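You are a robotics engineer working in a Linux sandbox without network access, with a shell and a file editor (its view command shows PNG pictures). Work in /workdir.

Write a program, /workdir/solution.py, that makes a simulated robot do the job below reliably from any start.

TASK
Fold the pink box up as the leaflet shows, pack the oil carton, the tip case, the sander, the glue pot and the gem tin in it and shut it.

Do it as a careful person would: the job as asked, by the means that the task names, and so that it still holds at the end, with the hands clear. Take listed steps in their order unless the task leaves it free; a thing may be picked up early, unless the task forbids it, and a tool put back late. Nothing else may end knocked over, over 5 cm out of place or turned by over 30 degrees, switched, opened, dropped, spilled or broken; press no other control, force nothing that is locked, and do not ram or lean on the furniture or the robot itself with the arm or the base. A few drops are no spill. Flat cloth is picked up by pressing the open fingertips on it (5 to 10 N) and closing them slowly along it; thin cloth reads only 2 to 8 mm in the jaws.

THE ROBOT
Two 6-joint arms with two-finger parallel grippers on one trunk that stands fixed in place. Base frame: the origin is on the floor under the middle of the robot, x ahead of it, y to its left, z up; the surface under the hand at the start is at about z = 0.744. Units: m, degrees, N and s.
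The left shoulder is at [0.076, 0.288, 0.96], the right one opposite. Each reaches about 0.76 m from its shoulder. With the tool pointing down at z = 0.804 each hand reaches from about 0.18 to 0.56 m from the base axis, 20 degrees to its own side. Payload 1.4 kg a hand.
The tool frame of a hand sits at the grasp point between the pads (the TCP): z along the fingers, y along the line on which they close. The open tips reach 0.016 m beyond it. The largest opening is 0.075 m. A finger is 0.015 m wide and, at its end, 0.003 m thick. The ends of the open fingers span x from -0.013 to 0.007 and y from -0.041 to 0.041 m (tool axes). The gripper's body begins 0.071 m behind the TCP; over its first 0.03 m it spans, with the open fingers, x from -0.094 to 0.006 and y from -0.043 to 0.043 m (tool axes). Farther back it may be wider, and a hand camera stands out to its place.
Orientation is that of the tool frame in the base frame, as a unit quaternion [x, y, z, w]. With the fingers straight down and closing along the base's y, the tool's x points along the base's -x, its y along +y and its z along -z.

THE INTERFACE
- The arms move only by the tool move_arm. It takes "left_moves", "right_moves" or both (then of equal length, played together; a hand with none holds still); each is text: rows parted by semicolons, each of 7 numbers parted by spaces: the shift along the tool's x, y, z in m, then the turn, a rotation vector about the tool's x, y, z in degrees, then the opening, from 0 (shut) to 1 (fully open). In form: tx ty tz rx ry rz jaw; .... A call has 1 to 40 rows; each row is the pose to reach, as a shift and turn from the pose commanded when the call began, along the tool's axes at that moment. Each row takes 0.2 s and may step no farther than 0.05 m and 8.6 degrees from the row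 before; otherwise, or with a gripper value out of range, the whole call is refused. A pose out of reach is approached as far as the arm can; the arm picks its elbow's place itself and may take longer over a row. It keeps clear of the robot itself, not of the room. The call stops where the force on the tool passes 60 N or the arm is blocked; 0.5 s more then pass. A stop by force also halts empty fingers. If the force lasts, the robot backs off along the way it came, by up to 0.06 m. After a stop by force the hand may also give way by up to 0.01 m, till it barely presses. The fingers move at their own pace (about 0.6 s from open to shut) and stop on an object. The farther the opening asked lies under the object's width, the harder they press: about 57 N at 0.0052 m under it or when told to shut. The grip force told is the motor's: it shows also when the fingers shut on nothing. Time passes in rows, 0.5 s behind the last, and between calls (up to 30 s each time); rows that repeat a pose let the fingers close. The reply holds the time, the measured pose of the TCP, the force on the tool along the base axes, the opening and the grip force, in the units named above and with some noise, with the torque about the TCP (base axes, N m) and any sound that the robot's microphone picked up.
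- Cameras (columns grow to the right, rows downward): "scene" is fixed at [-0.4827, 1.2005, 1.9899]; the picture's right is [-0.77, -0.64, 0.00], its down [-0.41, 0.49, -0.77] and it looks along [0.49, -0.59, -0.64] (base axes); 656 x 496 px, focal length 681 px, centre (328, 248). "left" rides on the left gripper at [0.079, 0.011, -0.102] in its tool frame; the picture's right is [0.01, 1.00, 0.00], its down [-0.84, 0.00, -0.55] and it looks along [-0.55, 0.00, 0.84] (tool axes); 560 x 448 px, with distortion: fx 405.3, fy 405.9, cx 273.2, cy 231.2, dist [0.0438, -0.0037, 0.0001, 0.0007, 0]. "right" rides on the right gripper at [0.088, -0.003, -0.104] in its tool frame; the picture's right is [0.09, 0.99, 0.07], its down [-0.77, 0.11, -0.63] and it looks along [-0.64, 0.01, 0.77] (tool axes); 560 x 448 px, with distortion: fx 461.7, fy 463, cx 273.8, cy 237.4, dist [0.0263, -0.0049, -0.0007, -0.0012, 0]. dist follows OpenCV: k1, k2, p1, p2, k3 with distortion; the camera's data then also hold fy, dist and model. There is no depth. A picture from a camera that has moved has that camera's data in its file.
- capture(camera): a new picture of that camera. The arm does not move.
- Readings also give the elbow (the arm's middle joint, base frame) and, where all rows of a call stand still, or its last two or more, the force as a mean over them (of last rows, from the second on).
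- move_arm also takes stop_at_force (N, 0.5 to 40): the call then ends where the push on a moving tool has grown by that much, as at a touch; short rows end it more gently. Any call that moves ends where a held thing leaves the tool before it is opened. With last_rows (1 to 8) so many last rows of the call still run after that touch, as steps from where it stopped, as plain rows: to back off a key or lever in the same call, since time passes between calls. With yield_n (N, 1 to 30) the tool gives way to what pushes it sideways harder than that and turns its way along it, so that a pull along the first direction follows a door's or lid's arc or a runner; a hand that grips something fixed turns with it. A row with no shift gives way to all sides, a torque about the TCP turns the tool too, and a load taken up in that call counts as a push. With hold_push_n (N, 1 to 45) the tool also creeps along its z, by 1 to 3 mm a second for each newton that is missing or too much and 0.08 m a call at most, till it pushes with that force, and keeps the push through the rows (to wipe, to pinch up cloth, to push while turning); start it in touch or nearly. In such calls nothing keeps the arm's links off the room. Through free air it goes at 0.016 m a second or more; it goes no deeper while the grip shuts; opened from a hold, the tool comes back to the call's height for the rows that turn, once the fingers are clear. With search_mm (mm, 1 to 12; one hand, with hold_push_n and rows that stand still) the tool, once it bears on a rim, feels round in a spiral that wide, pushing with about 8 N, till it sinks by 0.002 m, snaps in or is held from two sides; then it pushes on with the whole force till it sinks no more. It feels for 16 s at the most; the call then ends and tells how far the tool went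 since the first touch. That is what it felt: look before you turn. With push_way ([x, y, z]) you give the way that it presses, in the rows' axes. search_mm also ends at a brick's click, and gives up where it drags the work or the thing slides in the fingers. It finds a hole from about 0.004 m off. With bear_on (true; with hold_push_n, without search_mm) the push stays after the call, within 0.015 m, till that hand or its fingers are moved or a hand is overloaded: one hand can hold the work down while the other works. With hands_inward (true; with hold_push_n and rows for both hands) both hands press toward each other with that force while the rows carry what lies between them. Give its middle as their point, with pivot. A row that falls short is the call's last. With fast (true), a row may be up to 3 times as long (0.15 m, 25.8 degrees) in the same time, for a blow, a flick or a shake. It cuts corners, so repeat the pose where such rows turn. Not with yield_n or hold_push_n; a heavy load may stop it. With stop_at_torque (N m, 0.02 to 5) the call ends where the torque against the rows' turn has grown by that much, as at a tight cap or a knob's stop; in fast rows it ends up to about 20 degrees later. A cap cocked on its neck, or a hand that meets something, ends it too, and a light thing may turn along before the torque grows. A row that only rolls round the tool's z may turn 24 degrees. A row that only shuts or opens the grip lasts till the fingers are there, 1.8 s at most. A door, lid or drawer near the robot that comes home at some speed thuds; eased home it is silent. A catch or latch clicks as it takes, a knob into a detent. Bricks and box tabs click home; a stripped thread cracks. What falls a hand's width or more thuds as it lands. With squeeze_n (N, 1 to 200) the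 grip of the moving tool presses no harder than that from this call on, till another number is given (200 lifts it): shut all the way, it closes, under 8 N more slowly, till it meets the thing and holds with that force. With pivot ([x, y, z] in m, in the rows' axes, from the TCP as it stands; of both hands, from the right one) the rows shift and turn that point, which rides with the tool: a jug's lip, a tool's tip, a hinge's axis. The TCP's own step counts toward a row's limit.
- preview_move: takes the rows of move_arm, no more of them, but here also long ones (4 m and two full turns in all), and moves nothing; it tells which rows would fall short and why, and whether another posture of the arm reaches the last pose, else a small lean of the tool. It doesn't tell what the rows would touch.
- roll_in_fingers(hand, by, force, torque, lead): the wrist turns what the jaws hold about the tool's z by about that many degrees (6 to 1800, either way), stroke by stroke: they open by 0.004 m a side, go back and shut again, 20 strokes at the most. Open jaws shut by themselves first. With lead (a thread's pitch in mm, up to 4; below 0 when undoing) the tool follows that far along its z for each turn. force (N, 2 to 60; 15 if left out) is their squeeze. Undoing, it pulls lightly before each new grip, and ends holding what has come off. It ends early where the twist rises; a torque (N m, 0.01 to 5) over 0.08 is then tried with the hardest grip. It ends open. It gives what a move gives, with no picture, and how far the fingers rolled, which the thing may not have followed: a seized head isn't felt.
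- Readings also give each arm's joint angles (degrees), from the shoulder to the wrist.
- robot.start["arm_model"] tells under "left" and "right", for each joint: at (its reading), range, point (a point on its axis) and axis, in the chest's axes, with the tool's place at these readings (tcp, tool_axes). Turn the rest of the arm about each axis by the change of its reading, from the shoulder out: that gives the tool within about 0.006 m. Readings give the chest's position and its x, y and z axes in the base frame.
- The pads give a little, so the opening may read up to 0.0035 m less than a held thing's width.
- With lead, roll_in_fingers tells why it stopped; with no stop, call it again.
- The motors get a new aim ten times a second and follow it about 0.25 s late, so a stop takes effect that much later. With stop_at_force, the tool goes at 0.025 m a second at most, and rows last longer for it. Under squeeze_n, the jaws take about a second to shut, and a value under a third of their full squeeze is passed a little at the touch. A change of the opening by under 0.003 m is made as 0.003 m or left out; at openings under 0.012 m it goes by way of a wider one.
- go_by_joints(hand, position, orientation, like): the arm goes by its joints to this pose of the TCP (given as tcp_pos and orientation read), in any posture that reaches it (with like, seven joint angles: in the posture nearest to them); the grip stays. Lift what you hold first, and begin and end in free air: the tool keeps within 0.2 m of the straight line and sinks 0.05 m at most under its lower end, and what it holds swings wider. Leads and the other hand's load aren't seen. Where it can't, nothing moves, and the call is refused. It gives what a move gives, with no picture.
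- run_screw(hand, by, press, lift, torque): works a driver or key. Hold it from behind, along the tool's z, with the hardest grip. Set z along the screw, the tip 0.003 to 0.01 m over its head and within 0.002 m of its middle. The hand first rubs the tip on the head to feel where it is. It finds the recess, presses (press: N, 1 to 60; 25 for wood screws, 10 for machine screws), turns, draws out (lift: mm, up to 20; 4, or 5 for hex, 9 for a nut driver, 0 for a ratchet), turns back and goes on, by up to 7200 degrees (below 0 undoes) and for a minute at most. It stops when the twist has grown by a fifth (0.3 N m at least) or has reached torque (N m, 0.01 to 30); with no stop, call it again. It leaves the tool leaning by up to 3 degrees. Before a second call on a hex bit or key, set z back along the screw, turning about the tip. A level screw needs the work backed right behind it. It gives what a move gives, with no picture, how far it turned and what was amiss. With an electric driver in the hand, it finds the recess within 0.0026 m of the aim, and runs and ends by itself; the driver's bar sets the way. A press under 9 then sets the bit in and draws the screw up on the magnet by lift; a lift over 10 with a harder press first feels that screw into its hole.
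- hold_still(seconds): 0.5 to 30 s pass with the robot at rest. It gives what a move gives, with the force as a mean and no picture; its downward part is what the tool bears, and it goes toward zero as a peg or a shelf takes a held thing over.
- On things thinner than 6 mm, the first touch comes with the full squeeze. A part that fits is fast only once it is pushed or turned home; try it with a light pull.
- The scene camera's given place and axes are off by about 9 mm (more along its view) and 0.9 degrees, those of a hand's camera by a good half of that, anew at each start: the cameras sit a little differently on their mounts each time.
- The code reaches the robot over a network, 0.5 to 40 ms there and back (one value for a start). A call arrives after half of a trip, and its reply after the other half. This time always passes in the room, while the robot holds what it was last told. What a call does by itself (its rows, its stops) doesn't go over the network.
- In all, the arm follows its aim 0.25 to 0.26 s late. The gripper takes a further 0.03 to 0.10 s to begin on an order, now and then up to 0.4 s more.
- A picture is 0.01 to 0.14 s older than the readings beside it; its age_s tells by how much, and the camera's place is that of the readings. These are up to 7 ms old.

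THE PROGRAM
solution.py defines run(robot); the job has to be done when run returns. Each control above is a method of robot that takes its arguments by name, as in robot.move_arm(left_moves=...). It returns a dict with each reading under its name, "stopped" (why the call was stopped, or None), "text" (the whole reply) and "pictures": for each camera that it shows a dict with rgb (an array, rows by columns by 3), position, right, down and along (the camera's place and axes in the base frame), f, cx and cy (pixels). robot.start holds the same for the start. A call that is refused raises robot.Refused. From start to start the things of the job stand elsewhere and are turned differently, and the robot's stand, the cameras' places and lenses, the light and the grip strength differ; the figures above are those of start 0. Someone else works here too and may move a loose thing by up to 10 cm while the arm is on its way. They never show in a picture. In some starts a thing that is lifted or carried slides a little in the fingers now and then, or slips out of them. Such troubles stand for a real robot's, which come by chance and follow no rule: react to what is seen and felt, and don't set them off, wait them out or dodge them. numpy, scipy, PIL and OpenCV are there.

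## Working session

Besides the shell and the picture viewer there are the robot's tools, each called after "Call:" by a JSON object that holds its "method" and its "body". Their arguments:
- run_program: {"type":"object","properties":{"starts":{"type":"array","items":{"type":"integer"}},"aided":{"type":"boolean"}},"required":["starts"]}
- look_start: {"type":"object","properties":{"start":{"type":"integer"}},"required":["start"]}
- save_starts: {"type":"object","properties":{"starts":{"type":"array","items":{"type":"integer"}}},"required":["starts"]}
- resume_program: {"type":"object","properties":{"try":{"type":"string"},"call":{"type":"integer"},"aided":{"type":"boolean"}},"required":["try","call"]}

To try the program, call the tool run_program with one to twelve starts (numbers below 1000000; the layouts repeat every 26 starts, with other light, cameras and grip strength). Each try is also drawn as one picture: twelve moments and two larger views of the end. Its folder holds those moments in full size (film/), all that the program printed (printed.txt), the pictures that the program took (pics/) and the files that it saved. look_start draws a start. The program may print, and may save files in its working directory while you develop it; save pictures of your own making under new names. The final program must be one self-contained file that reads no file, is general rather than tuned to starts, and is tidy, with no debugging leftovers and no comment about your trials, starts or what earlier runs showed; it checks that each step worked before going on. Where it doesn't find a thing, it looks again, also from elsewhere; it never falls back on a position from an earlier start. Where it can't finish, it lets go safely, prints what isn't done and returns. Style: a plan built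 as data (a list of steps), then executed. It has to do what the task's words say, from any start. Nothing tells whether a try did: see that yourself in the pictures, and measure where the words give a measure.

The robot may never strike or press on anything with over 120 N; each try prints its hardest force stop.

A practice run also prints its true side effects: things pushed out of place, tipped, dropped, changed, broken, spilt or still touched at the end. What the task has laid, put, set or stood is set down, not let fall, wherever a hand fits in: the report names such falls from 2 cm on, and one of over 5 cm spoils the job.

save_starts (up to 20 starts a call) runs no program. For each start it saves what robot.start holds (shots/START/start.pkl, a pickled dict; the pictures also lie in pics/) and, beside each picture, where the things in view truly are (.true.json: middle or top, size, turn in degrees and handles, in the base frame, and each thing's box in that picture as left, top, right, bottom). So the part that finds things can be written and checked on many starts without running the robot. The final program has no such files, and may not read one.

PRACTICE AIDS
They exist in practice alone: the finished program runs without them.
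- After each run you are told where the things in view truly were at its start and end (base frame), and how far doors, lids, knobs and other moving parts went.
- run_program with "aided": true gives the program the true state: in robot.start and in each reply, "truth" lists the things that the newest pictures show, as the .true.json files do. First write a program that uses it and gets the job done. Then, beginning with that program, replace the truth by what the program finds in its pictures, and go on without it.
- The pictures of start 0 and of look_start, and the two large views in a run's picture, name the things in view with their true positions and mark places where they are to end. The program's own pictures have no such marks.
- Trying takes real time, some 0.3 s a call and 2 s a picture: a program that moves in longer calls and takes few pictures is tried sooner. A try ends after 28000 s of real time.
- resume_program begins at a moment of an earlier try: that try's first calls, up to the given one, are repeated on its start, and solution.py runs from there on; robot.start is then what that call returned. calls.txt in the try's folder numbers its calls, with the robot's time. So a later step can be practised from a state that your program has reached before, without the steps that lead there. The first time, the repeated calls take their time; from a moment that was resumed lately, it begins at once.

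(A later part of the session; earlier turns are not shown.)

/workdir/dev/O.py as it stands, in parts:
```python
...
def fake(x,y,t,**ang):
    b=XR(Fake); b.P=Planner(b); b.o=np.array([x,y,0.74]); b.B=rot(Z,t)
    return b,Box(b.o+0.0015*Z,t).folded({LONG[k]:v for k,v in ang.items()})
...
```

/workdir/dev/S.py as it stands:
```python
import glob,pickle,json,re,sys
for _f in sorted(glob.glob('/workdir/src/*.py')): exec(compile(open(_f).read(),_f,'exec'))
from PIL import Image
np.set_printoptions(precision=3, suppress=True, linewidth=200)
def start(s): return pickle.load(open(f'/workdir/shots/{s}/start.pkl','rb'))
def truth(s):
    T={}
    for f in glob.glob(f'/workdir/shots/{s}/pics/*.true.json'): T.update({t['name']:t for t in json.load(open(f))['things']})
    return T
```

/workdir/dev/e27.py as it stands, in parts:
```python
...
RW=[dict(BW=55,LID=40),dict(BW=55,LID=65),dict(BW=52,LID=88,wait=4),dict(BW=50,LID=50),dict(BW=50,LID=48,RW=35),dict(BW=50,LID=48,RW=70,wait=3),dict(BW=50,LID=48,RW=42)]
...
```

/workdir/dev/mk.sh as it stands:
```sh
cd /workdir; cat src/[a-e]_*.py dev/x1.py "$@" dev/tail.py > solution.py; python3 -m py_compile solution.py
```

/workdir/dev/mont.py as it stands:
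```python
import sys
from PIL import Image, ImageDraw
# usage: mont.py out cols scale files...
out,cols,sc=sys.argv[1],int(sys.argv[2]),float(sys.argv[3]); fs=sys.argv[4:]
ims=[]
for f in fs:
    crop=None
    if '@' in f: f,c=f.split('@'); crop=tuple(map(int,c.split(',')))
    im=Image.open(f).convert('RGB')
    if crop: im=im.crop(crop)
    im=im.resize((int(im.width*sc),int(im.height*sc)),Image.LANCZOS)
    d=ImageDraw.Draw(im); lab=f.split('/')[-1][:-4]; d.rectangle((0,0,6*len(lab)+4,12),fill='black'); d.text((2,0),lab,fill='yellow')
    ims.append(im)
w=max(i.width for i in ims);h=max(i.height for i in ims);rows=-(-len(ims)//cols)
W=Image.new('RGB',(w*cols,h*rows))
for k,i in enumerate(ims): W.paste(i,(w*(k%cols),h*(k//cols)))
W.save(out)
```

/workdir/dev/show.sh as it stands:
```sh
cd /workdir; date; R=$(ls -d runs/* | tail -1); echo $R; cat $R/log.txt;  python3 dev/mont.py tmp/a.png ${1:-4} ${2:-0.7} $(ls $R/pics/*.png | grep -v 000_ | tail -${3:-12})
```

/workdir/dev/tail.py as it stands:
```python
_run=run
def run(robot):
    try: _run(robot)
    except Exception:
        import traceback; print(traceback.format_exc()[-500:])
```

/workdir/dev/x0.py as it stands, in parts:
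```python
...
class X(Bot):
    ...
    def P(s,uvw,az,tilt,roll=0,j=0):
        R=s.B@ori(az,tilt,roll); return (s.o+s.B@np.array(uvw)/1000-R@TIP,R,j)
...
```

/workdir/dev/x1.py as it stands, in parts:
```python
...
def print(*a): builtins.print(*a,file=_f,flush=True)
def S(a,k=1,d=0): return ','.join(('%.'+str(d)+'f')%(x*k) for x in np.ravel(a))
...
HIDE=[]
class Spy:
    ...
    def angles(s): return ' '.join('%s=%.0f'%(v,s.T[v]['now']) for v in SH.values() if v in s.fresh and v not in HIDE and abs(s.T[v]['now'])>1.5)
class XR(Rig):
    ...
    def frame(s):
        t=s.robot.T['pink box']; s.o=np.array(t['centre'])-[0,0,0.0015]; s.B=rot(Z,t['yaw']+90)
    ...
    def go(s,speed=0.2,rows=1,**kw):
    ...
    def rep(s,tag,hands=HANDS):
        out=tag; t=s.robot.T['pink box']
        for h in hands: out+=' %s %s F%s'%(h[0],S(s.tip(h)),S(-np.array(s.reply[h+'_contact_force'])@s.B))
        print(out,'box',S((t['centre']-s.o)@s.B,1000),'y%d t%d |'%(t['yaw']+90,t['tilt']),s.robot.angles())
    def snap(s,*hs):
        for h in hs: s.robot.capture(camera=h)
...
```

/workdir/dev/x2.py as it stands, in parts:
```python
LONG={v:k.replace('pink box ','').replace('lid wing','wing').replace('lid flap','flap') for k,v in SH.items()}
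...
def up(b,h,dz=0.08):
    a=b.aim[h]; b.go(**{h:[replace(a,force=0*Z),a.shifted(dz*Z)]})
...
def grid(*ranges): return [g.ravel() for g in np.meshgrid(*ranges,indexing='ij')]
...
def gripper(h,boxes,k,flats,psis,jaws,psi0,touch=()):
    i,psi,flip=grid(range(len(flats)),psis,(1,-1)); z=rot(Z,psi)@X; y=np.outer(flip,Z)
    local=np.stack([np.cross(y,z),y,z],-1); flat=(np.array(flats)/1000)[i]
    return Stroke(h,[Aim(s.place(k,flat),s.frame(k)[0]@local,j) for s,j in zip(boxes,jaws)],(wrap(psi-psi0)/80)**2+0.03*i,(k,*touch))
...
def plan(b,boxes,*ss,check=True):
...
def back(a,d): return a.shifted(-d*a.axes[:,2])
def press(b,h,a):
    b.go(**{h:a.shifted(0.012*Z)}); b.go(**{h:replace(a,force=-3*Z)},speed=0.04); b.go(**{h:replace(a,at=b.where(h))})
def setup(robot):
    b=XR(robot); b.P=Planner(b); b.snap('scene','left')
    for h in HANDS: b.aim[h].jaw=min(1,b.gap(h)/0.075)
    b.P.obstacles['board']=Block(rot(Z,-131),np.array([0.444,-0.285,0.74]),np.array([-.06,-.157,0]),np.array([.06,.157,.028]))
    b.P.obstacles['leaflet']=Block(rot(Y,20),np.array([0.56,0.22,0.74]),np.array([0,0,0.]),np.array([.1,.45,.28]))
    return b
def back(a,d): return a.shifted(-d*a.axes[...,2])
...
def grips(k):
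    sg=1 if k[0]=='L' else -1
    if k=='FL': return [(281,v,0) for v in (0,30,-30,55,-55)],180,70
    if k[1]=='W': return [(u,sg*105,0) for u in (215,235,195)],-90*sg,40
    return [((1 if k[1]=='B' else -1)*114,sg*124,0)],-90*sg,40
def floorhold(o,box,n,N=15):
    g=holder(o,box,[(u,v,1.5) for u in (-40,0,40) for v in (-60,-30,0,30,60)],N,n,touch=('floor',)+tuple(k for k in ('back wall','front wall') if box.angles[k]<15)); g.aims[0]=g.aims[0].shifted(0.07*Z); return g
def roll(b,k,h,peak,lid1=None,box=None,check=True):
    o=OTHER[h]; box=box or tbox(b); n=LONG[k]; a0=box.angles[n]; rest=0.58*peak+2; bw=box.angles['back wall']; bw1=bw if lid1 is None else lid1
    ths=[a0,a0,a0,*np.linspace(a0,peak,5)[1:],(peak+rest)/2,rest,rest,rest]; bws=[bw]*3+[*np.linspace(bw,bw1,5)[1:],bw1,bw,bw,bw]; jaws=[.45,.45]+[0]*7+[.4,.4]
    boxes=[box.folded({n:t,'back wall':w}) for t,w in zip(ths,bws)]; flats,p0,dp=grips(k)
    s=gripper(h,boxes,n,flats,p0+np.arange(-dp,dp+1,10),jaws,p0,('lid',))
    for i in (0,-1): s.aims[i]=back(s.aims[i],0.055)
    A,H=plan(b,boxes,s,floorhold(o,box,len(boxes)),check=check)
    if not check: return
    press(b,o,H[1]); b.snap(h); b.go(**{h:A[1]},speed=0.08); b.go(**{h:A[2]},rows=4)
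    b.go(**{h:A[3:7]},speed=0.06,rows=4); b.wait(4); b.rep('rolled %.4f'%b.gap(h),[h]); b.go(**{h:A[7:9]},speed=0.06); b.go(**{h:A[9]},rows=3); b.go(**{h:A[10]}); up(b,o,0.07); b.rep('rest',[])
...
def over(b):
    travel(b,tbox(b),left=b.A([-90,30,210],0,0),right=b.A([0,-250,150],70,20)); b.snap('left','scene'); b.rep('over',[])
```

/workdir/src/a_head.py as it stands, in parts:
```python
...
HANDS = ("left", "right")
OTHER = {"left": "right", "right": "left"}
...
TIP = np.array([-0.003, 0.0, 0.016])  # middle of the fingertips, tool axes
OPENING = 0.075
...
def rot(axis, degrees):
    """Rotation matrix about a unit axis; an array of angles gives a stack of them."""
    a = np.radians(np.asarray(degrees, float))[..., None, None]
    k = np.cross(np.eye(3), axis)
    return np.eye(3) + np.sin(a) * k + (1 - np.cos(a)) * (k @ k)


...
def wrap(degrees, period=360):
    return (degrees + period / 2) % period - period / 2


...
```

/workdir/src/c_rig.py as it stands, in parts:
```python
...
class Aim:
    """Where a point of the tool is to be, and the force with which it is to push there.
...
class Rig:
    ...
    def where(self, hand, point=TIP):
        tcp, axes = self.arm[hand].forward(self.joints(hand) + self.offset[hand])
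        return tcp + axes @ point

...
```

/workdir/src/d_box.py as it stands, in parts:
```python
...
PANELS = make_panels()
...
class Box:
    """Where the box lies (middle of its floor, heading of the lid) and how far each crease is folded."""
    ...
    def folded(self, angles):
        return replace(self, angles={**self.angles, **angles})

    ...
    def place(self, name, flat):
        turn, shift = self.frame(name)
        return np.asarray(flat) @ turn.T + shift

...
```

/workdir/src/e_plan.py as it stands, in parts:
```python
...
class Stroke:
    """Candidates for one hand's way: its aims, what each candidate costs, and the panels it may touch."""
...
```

View /workdir/tmp/a.png

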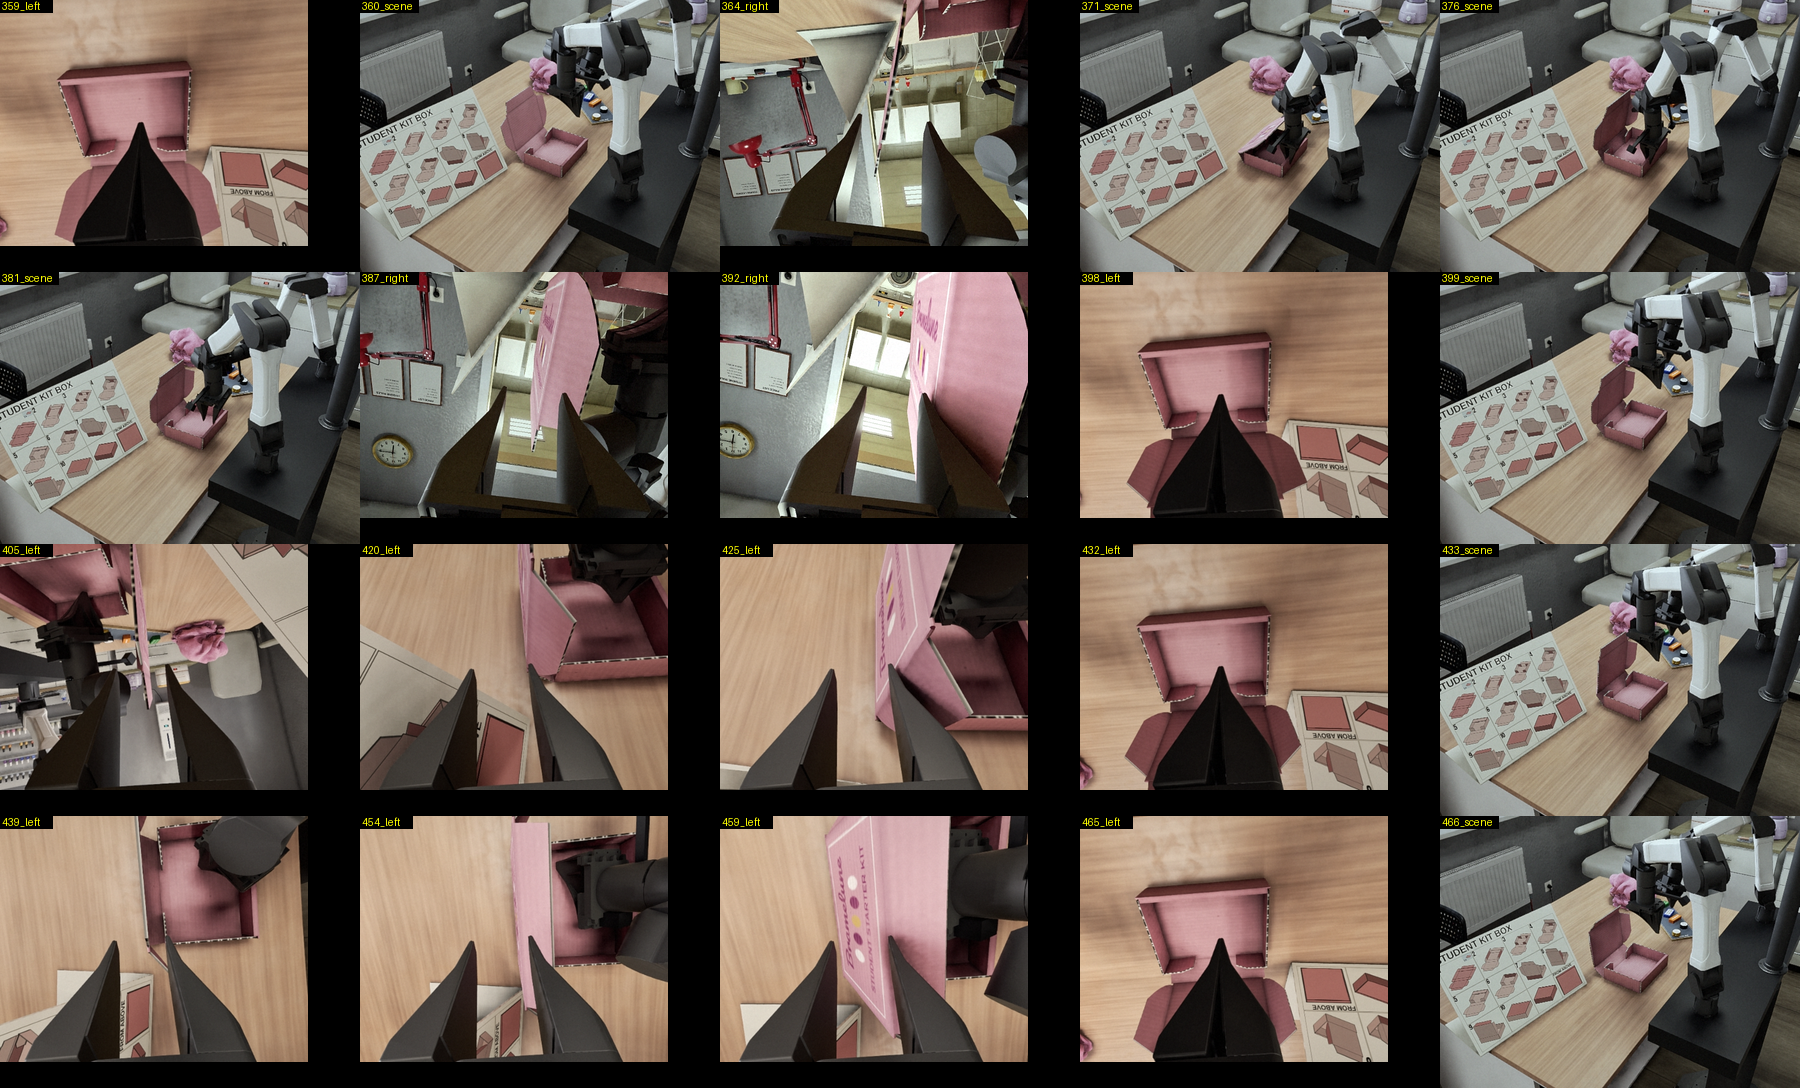

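```bash
cd /workdir
cat > tmp/o3.py <<'EOF'
exec(open('/workdir/dev/O.py').read())
LIM=1000
F=dict(LS=90,RS=90,LFE=90,RFE=90,LBE=90,RBE=90,FW=90,WT=90,IW=90)
def wing(b,box,k,h,peak,lid1):
    sg=1 if k[0]=='L' else -1; n=LONG[k]; l0=box.angles['lid']
    rows=[(0,l0),(0,l0),(0,l0),(40,(l0+lid1)/2),(80,lid1),(120,lid1),(peak,lid1),(90,l0),(90,l0),(90,l0)]
    boxes=[box.folded({n:t,'lid':l}) for t,l in rows]
    s=gripper(h,boxes,n,[(u,sg*v,0) for u,v in((225,112),(232,116),(215,110))],-sg*np.arange(90,171,10),[.5,.5]+[0]*6+[.3,.3],-sg*140,())
    for i in (0,-1): s.aims[i]=back(s.aims[i],0.045)
    plan(b,boxes,s,check=False)
for p in ((.38,.12,0),(.34,.12,0),(.36,.05,0),(.36,.12,-15)):
  for k,h in (('RW','right'),('RW','left'),('LW','left')):
    b,box=fake(*p,**F,BW=46,LID=45); builtins.print(p,k,end=' '); wing(b,box,k,h,152,45)
EOF
python3 tmp/o3.py
```

```text
(0.38, 0.12, 0) RW plan 60.86 (0.1s) r at 109,-110,126 z 0.0,0.2,-1.0 x 0.0,-1.0,-0.2
    right room -39 J0 @6 clear -18 ball29 @7 body 87 @0
(0.38, 0.12, 0) RW plan 83.31 (0.1s) l at 109,-110,126 z 0.0,0.2,-1.0 x 0.0,-1.0,-0.2
    left room -36 J0 @0 clear -18 ball29 @4 body 72 @5
(0.38, 0.12, 0) LW plan 5.01 (0.1s) l at 108,116,143 z 0.0,-0.8,-0.6 x 0.0,0.6,-0.8
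    left room 5 J4 @0 clear -9 ball28 @6 body 68 @9
(0.34, 0.12, 0) RW plan 42.58 (0.1s) r at 109,-110,126 z 0.0,0.2,-1.0 x 0.0,-1.0,-0.2
    right room -16 J0 @6 clear -18 ball29 @4 body 78 @3
(0.34, 0.12, 0) RW plan 37.46 (0.1s) l at 109,-110,126 z 0.0,0.2,-1.0 x 0.0,-1.0,-0.2
    left room -11 J4 @0 clear -18 ball29 @4 body 73 @6
(0.34, 0.12, 0) LW plan 4.74 (0.1s) l at 108,116,143 z 0.0,-0.8,-0.6 x 0.0,0.6,-0.8
    left room 9 J6 @0 clear -9 ball28 @6 body 39 @9
(0.36, 0.05, 0) RW plan 11.73 (0.1s) r at 109,-110,126 z 0.0,0.2,-1.0 x 0.0,-1.0,-0.2
    right room 10 J4 @6 clear -18 ball29 @4 body 70 @0
(0.36, 0.05, 0) RW plan 117.25 (0.1s) l at 109,-110,126 z 0.0,0.2,-1.0 x 0.0,-1.0,-0.2
    left room -58 J0 @0 clear -16 ball29 @4 body 92 @9
(0.36, 0.05, 0) LW plan 4.75 (0.1s) l at 108,116,143 z 0.0,-0.8,-0.6 x 0.0,0.6,-0.8
    left room 9 J4 @6 clear -9 ball28 @6 body 75 @6
(0.36, 0.12, -15) RW plan 13.06 (0.1s) r at 109,-110,126 z 0.1,0.2,-1.0 x -0.3,-1.0,-0.2
    right room 1 J6 @6 clear -18 ball29 @4 body 74 @0
(0.36, 0.12, -15) RW plan 46.70 (0.1s) l at 109,-110,126 z 0.1,0.2,-1.0 x -0.3,-1.0,-0.2
    left room -14 J4 @0 clear -18 ball29 @4 body 74 @6
(0.36, 0.12, -15) LW plan 11.42 (0.1s) l at 108,116,143 z -0.1,-0.5,-0.9 x 0.2,0.8,-0.5
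    left room -1 J4 @0 clear -16 ball26 @6 body 76 @1
```

```bash
cd /workdir && cat >> dev/x2.py <<'EOF'
def crimper2(h,boxes,k,rows,r,gammas):
    n=LONG[k]; P=PANELS[n]; flats,p0,dp=grips(k); i,psi,flip,gam=grid(range(len(flats)),p0+np.arange(-dp,dp+1,10),(1,-1),gammas); z=rot(Z,psi)@X; y=np.outer(flip,Z)
    local=np.stack([np.cross(y,z),y,z],-1); flat=(np.array(flats)/1000)[i]; t=np.cross(P.way,Z); flat=flat-np.outer((flat-P.crease)@P.way,P.way)
    zz=np.arange(16,-44,-2.); edge=np.r_[np.c_[6+0*zz,0*zz,zz],np.c_[-8-0.82*(16-zz),0*zz,zz]]/1000-TIP; pts=edge@np.swapaxes(local,1,2); al=(pts+flat[:,None])@t; ol=P.outline@t
    lead=np.where((al>ol.min())&(al<ol.max()),pts@P.way,1).min(1); aims=[]
    for box,(th,extra,f,off,g) in zip(boxes,rows):
        T=box.frame(P.parent)[0]; c,s=np.cos(np.radians(th)),np.sin(np.radians(th)); R=rot(t,gam*g); e=0.0015
        gap=0 if extra is None else (r*s+0.003)/0.95+extra
        at=flat+(r*c+e*s)*P.way+(r*s-e*c if gap else 0.002)*Z+(R@P.way)*(off-lead)[:,None]-R@Z*gap/2
        aims.append(Aim(box.place(P.parent,at),T@R@local,gap/OPENING,-f*T@P.way))
    return Stroke(h,aims,(wrap(psi-p0)/80)**2+0.03*i+(gam-min(gammas))/40,(n,P.parent))
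def crimp2(b,k,h,hold=0,box=None,check=True):
    o=OTHER[h]; box=box or tbox(b); n=LONG[k]; a0=box.angles[n]; r,f,g=0.027,6,0.016
    rows=[(a0,g,0,.05,1),(a0,g,0,.012,1),(a0,g,0,0,1),((a0+95)/2,g,f*.5,0,1),(95,g,f*.8,0,1),(118,g,f*1.2,0,1),(122,0,f,0,1),(145,-.002,f*.3,0,.6),(168,None,0,0,.1),(140,g,0,0,0),(110,g,0,0,0),(85,g,0,.005,0),(85,g,0,.05,0)]
    boxes=[box.folded({n:x[0]}) for x in rows]
    if k=='FL':
        bw,l=box.angles['back wall'],box.angles['lid']
        boxes=[x.folded({'back wall':bw-d,'lid':l+d+e}) for x,d,e in zip(boxes,(0,0,0,15,30,40,35,15,0,0,0,0,0),(0,0,0,3,8,10,10,5,0,0,0,0,0))]
    s=crimper2(h,boxes,k,rows,r,(-25,-12,0))
    A,H=plan(b,boxes,s,floorhold(o,box,len(boxes),22),check=check)
    if not check: return
    press(b,o,H[1]); b.snap(h); b.go(**{h:A[1]},speed=0.08)
    for a in A[3:8]: b.go(**{h:a},speed=0.05); b.snap(h); b.rep('push g%.0f'%(1000*b.gap(h)),[h])
    b.go(**{h:A[8]},rows=4+5*hold); b.rep('pinch %.4f'%b.gap(h),[h]); b.go(**{h:A[9]},rows=2); b.go(**{h:A[10:]},speed=0.08); up(b,o,0.07); b.rep('rest',[])
def tbox(b):
    b.frame(); T=b.robot.T; box=Box(b.o+0.0015*Z,T['pink box']['yaw']+90).folded({LONG[k]:T[k]['now'] for k in LONG if k in T})
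    if 'BW' not in b.robot.fresh and 'LID' in b.robot.fresh and T['LID']['now']>5:
        box=min((box.folded({'back wall':t}) for t in np.arange(0,93,.5)),key=lambda x:np.linalg.norm(x.place('lid',[.1965,0,0])-T['LID']['centre']))
    return box
EOF
cat > tmp/o3.py <<'EOF'
exec(open('/workdir/dev/O.py').read())
LIM=1000
F=dict(LS=90,RS=90,LFE=90,RFE=90,LBE=90,RBE=90,FW=90,WT=90,IW=90)
b,box=fake(.383,.122,2,**F,BW=48,LID=44)
for k in ('RW','LW','FL'):
    h=HANDS[k[0]=='R']
    for pk in (105,120): builtins.print(k,pk,end=' '); roll(b,k,h,pk,lid1=33 if k=='FL' else None,box=box,check=False)
    crimp2(b,k,h,box=box.folded({LONG[k]:60}),check=False); box=box.folded({LONG[k]:90})
EOF
python3 tmp/o3.py; grep -n "" runs/064_start15/calls.txt | sed -n '322,336p' | tr '\n' ';'
```

```text
RW 105 plan 0.20 (1.9s) r at 105,-105,147 z -0.0,0.9,-0.5 x 0.0,-0.5,-0.9 l at 0,0,3 z 0.4,-0.4,-0.9 x -0.9,-0.1,-0.4
RW 120 plan 0.59 (1.8s) r at 105,-105,147 z -0.0,0.8,-0.6 x 0.0,-0.6,-0.8 l at 0,30,3 z 0.3,-0.1,-0.9 x -0.8,-0.5,-0.2
plan 0.37 (2.0s) r at 107,-115,127 z -0.2,1.0,-0.2 x 0.1,-0.2,-1.0 l at 0,30,3 z -0.1,-0.2,-1.0 x 0.5,0.9,-0.2
LW 105 plan 0.36 (1.8s) l at 105,105,147 z 0.0,-0.8,-0.6 x 0.0,0.6,-0.8 r at -0,-30,3 z 0.0,0.5,-0.9 x -0.0,-0.9,-0.5
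LW 120 plan 0.61 (1.8s) l at 105,105,147 z 0.0,-0.8,-0.6 x 0.0,0.6,-0.8 r at 40,0,3 z 0.1,0.6,-0.8 x 0.5,-0.7,-0.5
plan 0.84 (2.3s) l at 106,123,107 z 0.0,-0.9,-0.5 x -0.0,-0.5,0.9 r at -40,-0,3 z 0.0,0.0,-1.0 x -0.9,0.5,0.0
FL 105 plan 9.13 (1.9s) l at 104,0,193 z 0.0,-0.8,-0.6 x -0.0,-0.6,0.8 r at 0,0,3 z 0.5,0.4,-0.8 x -0.9,0.1,-0.5
    left room 1 J4 @6 clear -15 ball29 @6 body 70 @10
    right room 69 J6 @0 clear 18 ball26 @1 body 61 @0
    gap 25 @7
FL 120 plan 17.85 (1.8s) l at 104,-55,193 z 0.0,-0.9,-0.3 x -0.0,-0.3,0.9 r at -40,-60,3 z 0.2,0.3,-0.9 x -0.8,-0.5,-0.3
    left room 0 J4 @6 clear -31 ball32 @1 body 76 @5
    right room 56 J4 @0 clear 4 ball22 @1 body 66 @0
    gap 25 @5
plan 0.77 (2.3s) l at 102,30,209 z 0.0,-0.3,-0.9 x 0.0,-0.9,0.3 r at 40,-30,3 z 0.6,0.2,-0.8 x 0.1,-1.0,-0.2
322:322 478.3 s move_arm;323:323 479.9 s move_arm;324:324 481.4 s move_arm;325:325 484.9 s hold_still;326:326 484.9 s capture;327:327 486.2 s move_arm;328:328 488.6 s move_arm;329:329 489.5 s move_arm;330:330 492.8 s move_arm;331:331 492.8 s capture;332:332 495.3 s preview_move;333:333 500.6 s move_arm;334:334 501.6 s move_arm;335:335 502.5 s move_arm;336:336 503.8 s move_arm;
```

```bash
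cd /workdir && python3 - <<'EOF'
s=open('dev/x2.py').read()
s=s.replace("""bw=box.angles['back wall']; bw1=bw if lid1 is None else lid1
""","""bw=0; bw1=lid1 or 0
""").replace("boxes=[box.folded({n:t,'back wall':w}) for t,w in zip(ths,bws)]","boxes=[box.folded({n:t,'back wall':box.angles['back wall']-w/2,'lid':box.angles['lid']-w/2}) for t,w in zip(ths,bws)]")
open('dev/x2.py','w').write(s)
EOF
cat > tmp/o3.py <<'EOF'
exec(open('/workdir/dev/O.py').read())
LIM=1000
F=dict(LS=90,RS=90,LFE=90,RFE=90,LBE=90,RBE=90,FW=90,WT=90,IW=90)
b,box=fake(.383,.122,2,**F,BW=48,LID=44,LW=90,RW=90)
for h in HANDS:
  for lean in (30,45):
    for pk in (105,120): builtins.print(lean,pk,end=' '); roll(b,'FL',h,pk,lid1=lean,box=box,check=False)
EOF
python3 tmp/o3.py
```

```text
30 105 plan 0.80 (1.9s) l at 104,0,193 z 0.0,-0.8,-0.6 x 0.0,0.6,-0.8 r at -0,-30,3 z 0.1,0.6,-0.8 x 0.0,-0.8,-0.6
30 120 plan 5.17 (1.7s) l at 104,0,193 z 0.0,-0.9,-0.3 x 0.0,0.3,-0.9 r at 0,0,3 z 0.5,0.4,-0.8 x -0.9,0.1,-0.5
    left room 3 J4 @6 clear -3 ball26 @6 body 65 @10
    right room 69 J6 @0 clear 18 ball26 @1 body 61 @0
    gap 35 @9
45 105 plan 0.84 (1.7s) l at 104,0,193 z 0.0,-0.8,-0.6 x 0.0,0.6,-0.8 r at 40,-30,3 z 0.3,0.5,-0.8 x 0.1,-0.8,-0.5
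45 120 plan 1.66 (1.8s) l at 104,0,193 z 0.0,-0.8,-0.6 x 0.0,0.6,-0.8 r at -0,-30,3 z 0.1,0.6,-0.8 x 0.0,-0.8,-0.6
    left room 14 J3 @10 clear 6 ball9 @6 body 7 @10
    right room 68 J5 @0 clear 10 ball27 @1 body 78 @0
    gap 34 @8
30 105 plan 0.60 (1.8s) r at 104,0,193 z -0.0,0.8,-0.6 x 0.0,-0.6,-0.8 l at -40,60,3 z -0.1,-0.3,-0.9 x 0.5,0.8,-0.3
30 120 plan 0.76 (1.6s) r at 104,0,193 z -0.0,0.8,-0.6 x 0.0,-0.6,-0.8 l at -40,60,3 z -0.1,-0.3,-0.9 x 0.5,0.8,-0.3
45 105 plan 0.68 (1.8s) r at 104,0,193 z -0.0,0.8,-0.6 x 0.0,-0.6,-0.8 l at 0,0,3 z 0.1,-0.6,-0.8 x 0.5,0.7,-0.5
45 120 plan 0.66 (2.0s) r at 104,0,193 z -0.0,0.8,-0.6 x 0.0,-0.6,-0.8 l at -0,-60,3 z 0.4,-0.6,-0.7 x -0.9,-0.5,-0.0
```

```bash
cd /workdir && cat > dev/e28.py <<'EOF'
HIDE+=['LS','RS','LFE','RFE','FW','WT','IW','LBE','RBE']
def run(robot):
    b=setup(robot)
    roll(b,'RW','right',112); b.snap('scene','right'); crimp2(b,'RW','right')
    over(b); roll(b,'LW','left',112); b.snap('scene','left'); crimp2(b,'LW','left')
    over(b); roll(b,'FL','right',120,30); over(b); crimp2(b,'FL','left',3)
    over(b)
EOF
bash dev/mk.sh dev/x2.py dev/e28.py
```

```text
(no output)
```

Call:
{"method": "resume_program", "body": {"try": "064_start15", "call": 331, "aided": true}}

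```text
start 15: the program ran to its end; ended at 675 s after 123 calls; force stops 0; side effects: none; picture: runs/065_start15/film.png
truly, at the start (base frame, m): pink box middle [0.407, 0.054, 0.741], turned -92.0 degrees; oil carton middle [0.534, -0.373, 0.757], turned 80.0 degrees; pink box inside top [0.409, 0.054, 0.742], turned -92.0 degrees; tip case middle [0.472, -0.321, 0.756], turned 96.0 degrees; sander middle [0.426, -0.288, 0.757], turned 80.0 degrees; glue pot middle [0.368, -0.253, 0.757], turned 171.0 degrees; gem tin middle [0.367, -0.18, 0.758], turned -13.0 degrees; pink box wall top middle [0.279, 0.059, 0.741], turned to -0.0 degrees (shut 90.0, open 0.0); pink box inner wall middle [0.252, 0.06, 0.741], turned to 0.0 degrees (shut 90.0, open 0.0); pink box front wall middle [0.307, 0.058, 0.741], turned to -0.0 degrees (shut 90.0, open 0.0); pink box right front ear middle [0.301, -0.063, 0.741], turned to -0.0 degrees (shut 90.0, open 0.0); kit goods board middle [0.444, -0.285, 0.744], turned -131.0 degrees; pink box right side middle [0.403, -0.066, 0.741], turned to 0.0 degrees (shut 90.0, open 0.0); pink box left front ear middle [0.309, 0.178, 0.741], turned to -0.0 degrees (shut 90.0, open 0.0); pink box left side middle [0.412, 0.175, 0.741], turned to 0.0 degrees (shut 90.0, open 0.0); pink box back wall middle [0.508, 0.051, 0.741], turned to -0.0 degrees (shut 90.0, open 0.0)
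truly, at the end (base frame, m): pink box middle [0.385, 0.129, 0.741], turned -84.0 degrees; oil carton middle [0.534, -0.373, 0.757], turned 80.0 degrees; pink box inside top [0.387, 0.129, 0.742], turned -84.0 degrees; tip case middle [0.472, -0.321, 0.756], turned 96.0 degrees; sander middle [0.426, -0.288, 0.757], turned 80.0 degrees; glue pot middle [0.368, -0.253, 0.757], turned 171.0 degrees; gem tin middle [0.367, -0.18, 0.758], turned -13.0 degrees; pink box wall top middle [0.312, 0.121, 0.789], turned to 88.3 degrees (shut 90.0, open 0.0); pink box right lid wing middle [0.502, 0.048, 0.846], turned to 90.4 degrees (shut 90.0, open 0.0); pink box front wall middle [0.309, 0.121, 0.765], turned to 89.4 degrees (shut 90.0, open 0.0); pink box inner wall middle [0.316, 0.121, 0.765], turned to 90.8 degrees (shut 90.0, open 0.0); pink box right side middle [0.395, 0.032, 0.765], turned to 89.7 degrees (shut 90.0, open 0.0); pink box lid flap middle [0.506, 0.141, 0.923], turned to 62.6 degrees (shut 90.0, open 0.0); kit goods board middle [0.444, -0.285, 0.744], turned -131.0 degrees; pink box left side middle [0.376, 0.224, 0.765], turned to 91.0 degrees (shut 90.0, open 0.0); pink box right back ear middle [0.464, 0.067, 0.765], turned to 93.3 degrees (shut 90.0, open 0.0)
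truly, parts that move: pink box wall top turns from 90 (shut) to 0 (open) degrees: -0 at the start, -0 to 90.7 on the way, 88.3 at the end; pink box inner wall turns from 90 (shut) to 0 (open) degrees: 0 at the start, 0 to 91.1 on the way, 90.8 at the end; pink box front wall turns from 90 (shut) to 0 (open) degrees: -0 at the start, -0 to 90.3 on the way, 89.4 at the end; pink box right front ear turns from 90 (shut) to 0 (open) degrees: -0 at the start, -0 to -0 on the way, -0 at the end; pink box right side turns from 90 (shut) to 0 (open) degrees: 0 at the start, 0 to 89.7 on the way, 89.7 at the end; pink box left front ear turns from 90 (shut) to 0 (open) degrees: -0 at the start, -0 to 89.6 on the way, 89.6 at the end; pink box left side turns from 90 (shut) to 0 (open) degrees: 0 at the start, 0 to 91.1 on the way, 91 at the end; pink box back wall turns from 90 (shut) to 0 (open) degrees: -0 at the start, -0 to 57.5 on the way, 37.4 at the end
```

```bash
cd /workdir && bash dev/show.sh 6 0.45 36
```

```text
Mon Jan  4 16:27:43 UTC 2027
runs/065_start15
plan 0.32 (1.7s) r at 95,-102,148 z 0.5,0.6,-0.6 x -0.3,-0.5,-0.8 l at 0,0,3 z 0.4,-0.4,-0.9 x -0.9,-0.1,-0.4
rolled 0.0022 r 89,-86,146 F1,4,-0 box -1,1,1 y2 t0 | BW=47 LID=47 RW=111 FL=2
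rest box -1,1,1 y2 t0 | BW=49 LID=45 RW=63
plan 0.36 (2.0s) r at 106,-114,127 z -0.2,1.0,-0.2 x 0.1,-0.2,-1.0 l at -40,-30,3 z 0.2,0.0,-1.0 x -1.0,0.0,-0.2
push g47 r 100,-94,132 F-3,3,1 box 0,0,1 y2 t0 | LID=44 RW=84
push g47 r 99,-85,133 F-12,3,3 box 0,0,1 y2 t0 | LID=43 RW=105 FL=2
push g44 r 97,-70,133 F2,5,-0 box -2,5,1 y5 t0 | LID=42 RW=116 FL=2
push g27 r 93,-72,133 F-11,2,4 box -2,6,1 y6 t0 | LID=42 RW=116 FL=2
push g18 r 96,-72,131 F-7,1,-0 box -2,6,1 y6 t0 | LID=43 RW=129 FL=2
pinch 0.0041 r 100,-71,130 F0,4,-1 box -2,6,1 y6 t0 | LID=46 RW=172 FL=2
rest box -2,6,1 y6 t0 | LID=45 RW=90
over box 0,0,1 y6 t0 | LID=45 RW=90 FL=2
plan 0.35 (1.8s) l at 104,105,147 z 0.1,-0.8,-0.6 x -0.0,0.6,-0.8 r at 40,0,3 z 0.1,0.6,-0.8 x 0.5,-0.7,-0.5
rolled 0.0022 l 100,86,156 F-0,-1,-1 box 2,1,1 y6 t0 | BW=45 LID=45 LW=111 FL=2
rest box 2,2,1 y6 t0 | BW=48 LID=43 LW=63 RW=90 FL=2
plan 0.77 (2.2s) l at 107,122,127 z 0.1,-0.9,-0.5 x 0.0,-0.5,0.9 r at 0,-60,3 z 0.2,0.0,-1.0 x -0.5,-0.9,-0.1
push g48 l 105,96,132 F-1,-1,1 box 0,0,1 y6 t0 | BW=53 LID=45 LW=65 RW=90 FL=2
push g48 l 105,89,133 F-3,-3,1 box 1,-1,1 y5 t0 | BW=55 LID=46 LW=63 RW=90 FL=2
push g45 l 105,72,137 F-3,-4,0 box 1,-1,1 y5 t0 | BW=56 LID=47 LW=63 RW=90
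push g28 l 97,70,136 F-2,-2,0 box 1,-1,1 y5 t0 | BW=55 LID=49 LW=63 RW=90 FL=-3
push g18 l 100,71,133 F-2,-1,0 box 1,-1,1 y5 t0 | BW=53 LID=47 LW=63 RW=90 FL=-3
pinch 0.0000 l 108,70,129 F7,1,-1 box 1,-1,1 y5 t0 | BW=50 LID=45 LW=63 FL=-3
rest box 1,-1,1 y5 t0 | BW=50 LID=45 LW=63 RW=90
over box 0,0,1 y5 t0 | LID=45 LW=63 RW=90 FL=-3
plan 1.11 (1.8s) r at 94,-0,194 z -0.0,0.8,-0.6 x 0.1,-0.6,-0.8 l at 0,0,3 z 0.5,-0.4,-0.8 x -0.9,-0.1,-0.5
rolled 0.0022 r 158,1,153 F5,1,-3 box 3,-1,1 y6 t0 | LID=57 RW=90 FL=110
rest box 3,-1,1 y6 t0 | BW=37 RW=90 FL=63
over box 0,0,1 y6 t0 | LW=63 RW=90 FL=63
plan 1.47 (2.3s) l at 134,0,206 z 0.0,-0.9,-0.5 x -0.1,0.5,-0.9 r at 0,-30,3 z 0.0,0.3,-0.9 x 0.5,-0.8,-0.3
push g48 l 125,4,166 F-1,-0,0 box 0,0,1 y6 t0 | BW=42 LID=56 LW=63 RW=90 FL=63
push g48 l 111,8,139 F-4,-0,-2 box 0,0,1 y6 t0 | BW=49 LID=60 LW=63 RW=90 FL=63
push g45 l 105,12,111 F-1,0,-1 box 0,0,1 y6 t0 | BW=55 LID=60 LW=63 FL=63
push g28 l 99,12,113 F-7,-1,1 box 0,0,1 y6 t0 | BW=56 LID=58 LW=63 FL=63
push g18 l 114,2,142 F11,-1,-1 box 0,0,1 y6 t0 | BW=50 LID=52 LW=63 RW=90 FL=63
pinch 0.0000 l 128,-2,157 F-10,-1,1 box 0,0,1 y6 t0 | BW=42 LID=47 LW=63 RW=90 FL=63
rest box 0,0,1 y6 t0 | BW=37 LID=44 RW=90 FL=63
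over box 0,0,1 y6 t0 | LW=63 RW=90 FL=63
```

```bash
cd /workdir && ls runs/065_start15/pics/*.png | sed 's/.*\///' | tr '\n' ' '; P=runs/065_start15/pics; python3 dev/mont.py tmp/a.png 4 0.7 $(ls $P/*_right.png | sed -n '4,7p') $(ls $P/*_left.png | sed -n '6,9p') $(ls $P/*_left.png | sed -n '14,17p')
```

```text
385_scene.png 386_scene.png 387_left.png 393_right.png 403_scene.png 404_right.png 410_right.png 413_right.png 415_right.png 417_right.png 419_right.png 421_right.png 427_left.png 428_scene.png 434_left.png 443_scene.png 444_left.png 450_left.png 453_left.png 455_left.png 457_left.png 459_left.png 461_left.png 468_left.png 469_scene.png 475_right.png 486_left.png 487_scene.png 493_left.png 496_left.png 498_left.png 500_left.png 502_left.png 504_left.png 511_left.png 512_scene.png 
```

View /workdir/tmp/a.png

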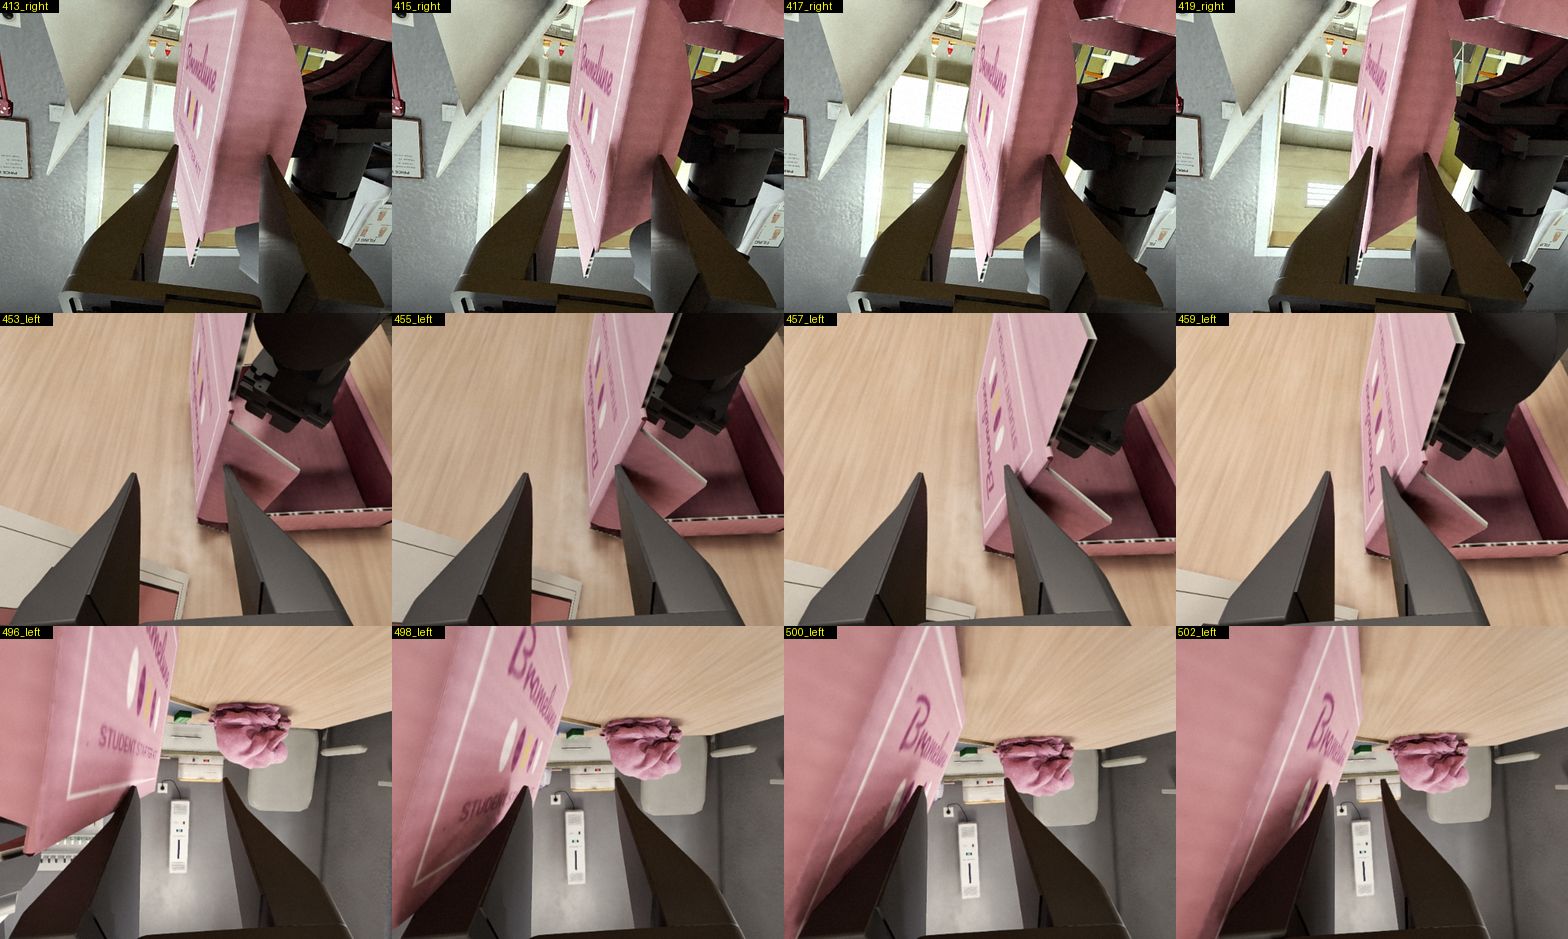

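```bash
cd /workdir
python3 - <<'EOF'
s=open('dev/x2.py').read()
s=s.replace("+(gam-min(gammas))/40,","+(gam-min(gammas))/25+(np.minimum(lead+.004,0)/.005)**2,")
s=s.replace("def crimp2(b,k,h,hold=0,box=None,check=True):","def crimp2(b,k,h,hold=0,box=None,check=True,fwd=0):")
s=s.replace("""    press(b,o,H[1]); b.snap(h); b.go(**{h:A[1]},speed=0.08)
    for a in A[3:8]""","""    A=[replace(a,at=a.at+fwd*box.frame('lid')[0][:,2]) for a in A]
    press(b,o,H[1]); b.snap(h); b.go(**{h:A[1]},speed=0.08)
    for a in A[3:8]""")
s=s.replace("""b.rep('pinch %.4f'%b.gap(h),[h]); b.go(**{h:A[9]},rows=2); b.go(**{h:A[10:]},speed=0.08); up(b,o,0.07); b.rep('rest',[])""","""b.rep('pinch %.4f'%b.gap(h),[h]); ok=b.gap(h)>.0035; b.go(**{h:A[9]},rows=2); b.go(**{h:A[10:]},speed=0.08); up(b,o,0.07); b.snap('scene'); b.rep('rest',[]); return ok""")
open('dev/x2.py','w').write(s)
EOF
cat > dev/e28.py <<'EOF'
HIDE+=['LS','RS','LFE','RFE','FW','WT','IW','LBE','RBE','RW']
def run(robot):
    b=setup(robot)
    crimp2(b,'LW','left',3,fwd=.009) or crimp2(b,'LW','left',3,fwd=.016)
    over(b); crimp2(b,'FL','left',7,fwd=.009) or crimp2(b,'FL','left',7,fwd=.018)
    over(b)
EOF
bash dev/mk.sh dev/x2.py dev/e28.py; tail -1 runs/065_start15/calls.txt
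```

```text
454 674.6 s capture
```

Call:
{"method": "resume_program", "body": {"try": "065_start15", "call": 454, "aided": true}}

```text
start 15: the program ran to its end; ended at 675 s after 2 calls; force stops 0; side effects: none; picture: runs/066_start15/film.png
truly, at the start (base frame, m): pink box middle [0.407, 0.054, 0.741], turned -92.0 degrees; oil carton middle [0.534, -0.373, 0.757], turned 80.0 degrees; pink box inside top [0.409, 0.054, 0.742], turned -92.0 degrees; tip case middle [0.472, -0.321, 0.756], turned 96.0 degrees; sander middle [0.426, -0.288, 0.757], turned 80.0 degrees; glue pot middle [0.368, -0.253, 0.757], turned 171.0 degrees; gem tin middle [0.367, -0.18, 0.758], turned -13.0 degrees; pink box wall top middle [0.279, 0.059, 0.741], turned to -0.0 degrees (shut 90.0, open 0.0); pink box inner wall middle [0.252, 0.06, 0.741], turned to 0.0 degrees (shut 90.0, open 0.0); pink box front wall middle [0.307, 0.058, 0.741], turned to -0.0 degrees (shut 90.0, open 0.0); pink box right front ear middle [0.301, -0.063, 0.741], turned to -0.0 degrees (shut 90.0, open 0.0); kit goods board middle [0.444, -0.285, 0.744], turned -131.0 degrees; pink box right side middle [0.403, -0.066, 0.741], turned to 0.0 degrees (shut 90.0, open 0.0); pink box left front ear middle [0.309, 0.178, 0.741], turned to -0.0 degrees (shut 90.0, open 0.0); pink box left side middle [0.412, 0.175, 0.741], turned to 0.0 degrees (shut 90.0, open 0.0); pink box back wall middle [0.508, 0.051, 0.741], turned to -0.0 degrees (shut 90.0, open 0.0)
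truly, at the end (base frame, m): pink box middle [0.385, 0.129, 0.741], turned -84.0 degrees; oil carton middle [0.534, -0.373, 0.757], turned 80.0 degrees; pink box inside top [0.387, 0.129, 0.742], turned -84.0 degrees; tip case middle [0.472, -0.321, 0.756], turned 96.0 degrees; sander middle [0.426, -0.288, 0.757], turned 80.0 degrees; glue pot middle [0.368, -0.253, 0.757], turned 171.0 degrees; gem tin middle [0.367, -0.18, 0.758], turned -13.0 degrees; pink box wall top middle [0.312, 0.121, 0.789], turned to 88.3 degrees (shut 90.0, open 0.0); pink box right lid wing middle [0.502, 0.048, 0.846], turned to 90.4 degrees (shut 90.0, open 0.0); pink box front wall middle [0.309, 0.121, 0.765], turned to 89.4 degrees (shut 90.0, open 0.0); pink box inner wall middle [0.316, 0.121, 0.765], turned to 90.8 degrees (shut 90.0, open 0.0); pink box right side middle [0.395, 0.032, 0.765], turned to 89.7 degrees (shut 90.0, open 0.0); pink box lid flap middle [0.506, 0.141, 0.923], turned to 62.6 degrees (shut 90.0, open 0.0); kit goods board middle [0.444, -0.285, 0.744], turned -131.0 degrees; pink box left side middle [0.376, 0.224, 0.765], turned to 91.0 degrees (shut 90.0, open 0.0); pink box right back ear middle [0.464, 0.067, 0.765], turned to 93.3 degrees (shut 90.0, open 0.0)
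truly, parts that move: pink box wall top turns from 90 (shut) to 0 (open) degrees: -0 at the start, -0 to 88.4 on the way, 88.3 at the end; pink box inner wall turns from 90 (shut) to 0 (open) degrees: 0 at the start, 0 to 90.8 on the way, 90.8 at the end; pink box front wall turns from 90 (shut) to 0 (open) degrees: -0 at the start, -0 to 89.4 on the way, 89.4 at the end; pink box right front ear turns from 90 (shut) to 0 (open) degrees: -0 at the start, -0 to -0 on the way, -0 at the end; pink box right side turns from 90 (shut) to 0 (open) degrees: 0 at the start, 0 to 89.7 on the way, 89.7 at the end; pink box left front ear turns from 90 (shut) to 0 (open) degrees: -0 at the start, -0 to 89.6 on the way, 89.6 at the end; pink box left side turns from 90 (shut) to 0 (open) degrees: 0 at the start, 0 to 91 on the way, 91 at the end; pink box back wall turns from 90 (shut) to 0 (open) degrees: -0 at the start, -0 to 56 on the way, 37.4 at the end
```

```bash
cd /workdir && bash dev/show.sh 7 0.42 28
```

```text
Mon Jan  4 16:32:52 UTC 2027
runs/066_start15
plan 58.24 (2.1s) l at 215,122,3 z 0.6,-0.8,0.0 x -0.8,-0.6,0.0 r at 0,-60,3 z 0.0,0.0,-1.0 x 0.5,-0.9,0.0
 File "solution.py", line 837, in run
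    try: _run(robot)
         ~~~~^^^^^^^
  File "solution.py", line 832, in run
    crimp2(b,'LW','left',3,fwd=.009) or crimp2(b,'LW','left',3,fwd=.016)
    ~~~~~~^^^^^^^^^^^^^^^^^^^^^^^^^^
  File "solution.py", line 818, in crimp2
    A,H=plan(b,boxes,s,floorhold(o,box,len(boxes),22),check=check)
        ~~~~^^^^^^^^^^^^^^^^^^^^^^^^^^^^^^^^^^^^^^^^^^^^^^^^^^^^^^
  File "solution.py", line 621, in plan
    raise Failed('no plan')
<run_path>.Failed: no plan
```

```bash
cd /workdir && cat >> dev/x2.py <<'EOF'
SEED={}
def tbox(b):
    b.frame(); T=b.robot.T; fr=b.robot.fresh; box=Box(b.o+0.0015*Z,T['pink box']['yaw']+90).folded({LONG[k]:v for k,v in SEED.items()}).folded({LONG[k]:T[k]['now'] for k in LONG if k in T})
    C={k:c for k,c in dict(LID=(.1965,0,0),FL=(.287,0,0),RW=(.196,-.1105,0),LW=(.196,.1105,0)).items() if k in fr}
    if C and not {'BW','LID'}<=fr and box.angles['lid']>5:
        F=lambda x: box.folded({'back wall':x[0],'lid':x[1]})
        r=least_squares(lambda x: np.r_[np.ravel([F(x).place(LONG[k],c)-T[k]['centre'] for k,c in C.items()])*1000,[(x[i]-T[k]['now']) for i,k in enumerate(('BW','LID')) if k in fr]],[45,45]); box=F(r.x); print('  fit',S(r.x),'%.1f'%r.cost)
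    return box
EOF
sed -i '1a SEED.update(LS=90,RS=90,LFE=90,RFE=90,LBE=90,RBE=90,FW=90,WT=90,IW=90,BW=37,LID=44,RW=90,LW=63,FL=63)' dev/e28.py; bash dev/mk.sh dev/x2.py dev/e28.py
```

```text
(no output)
```

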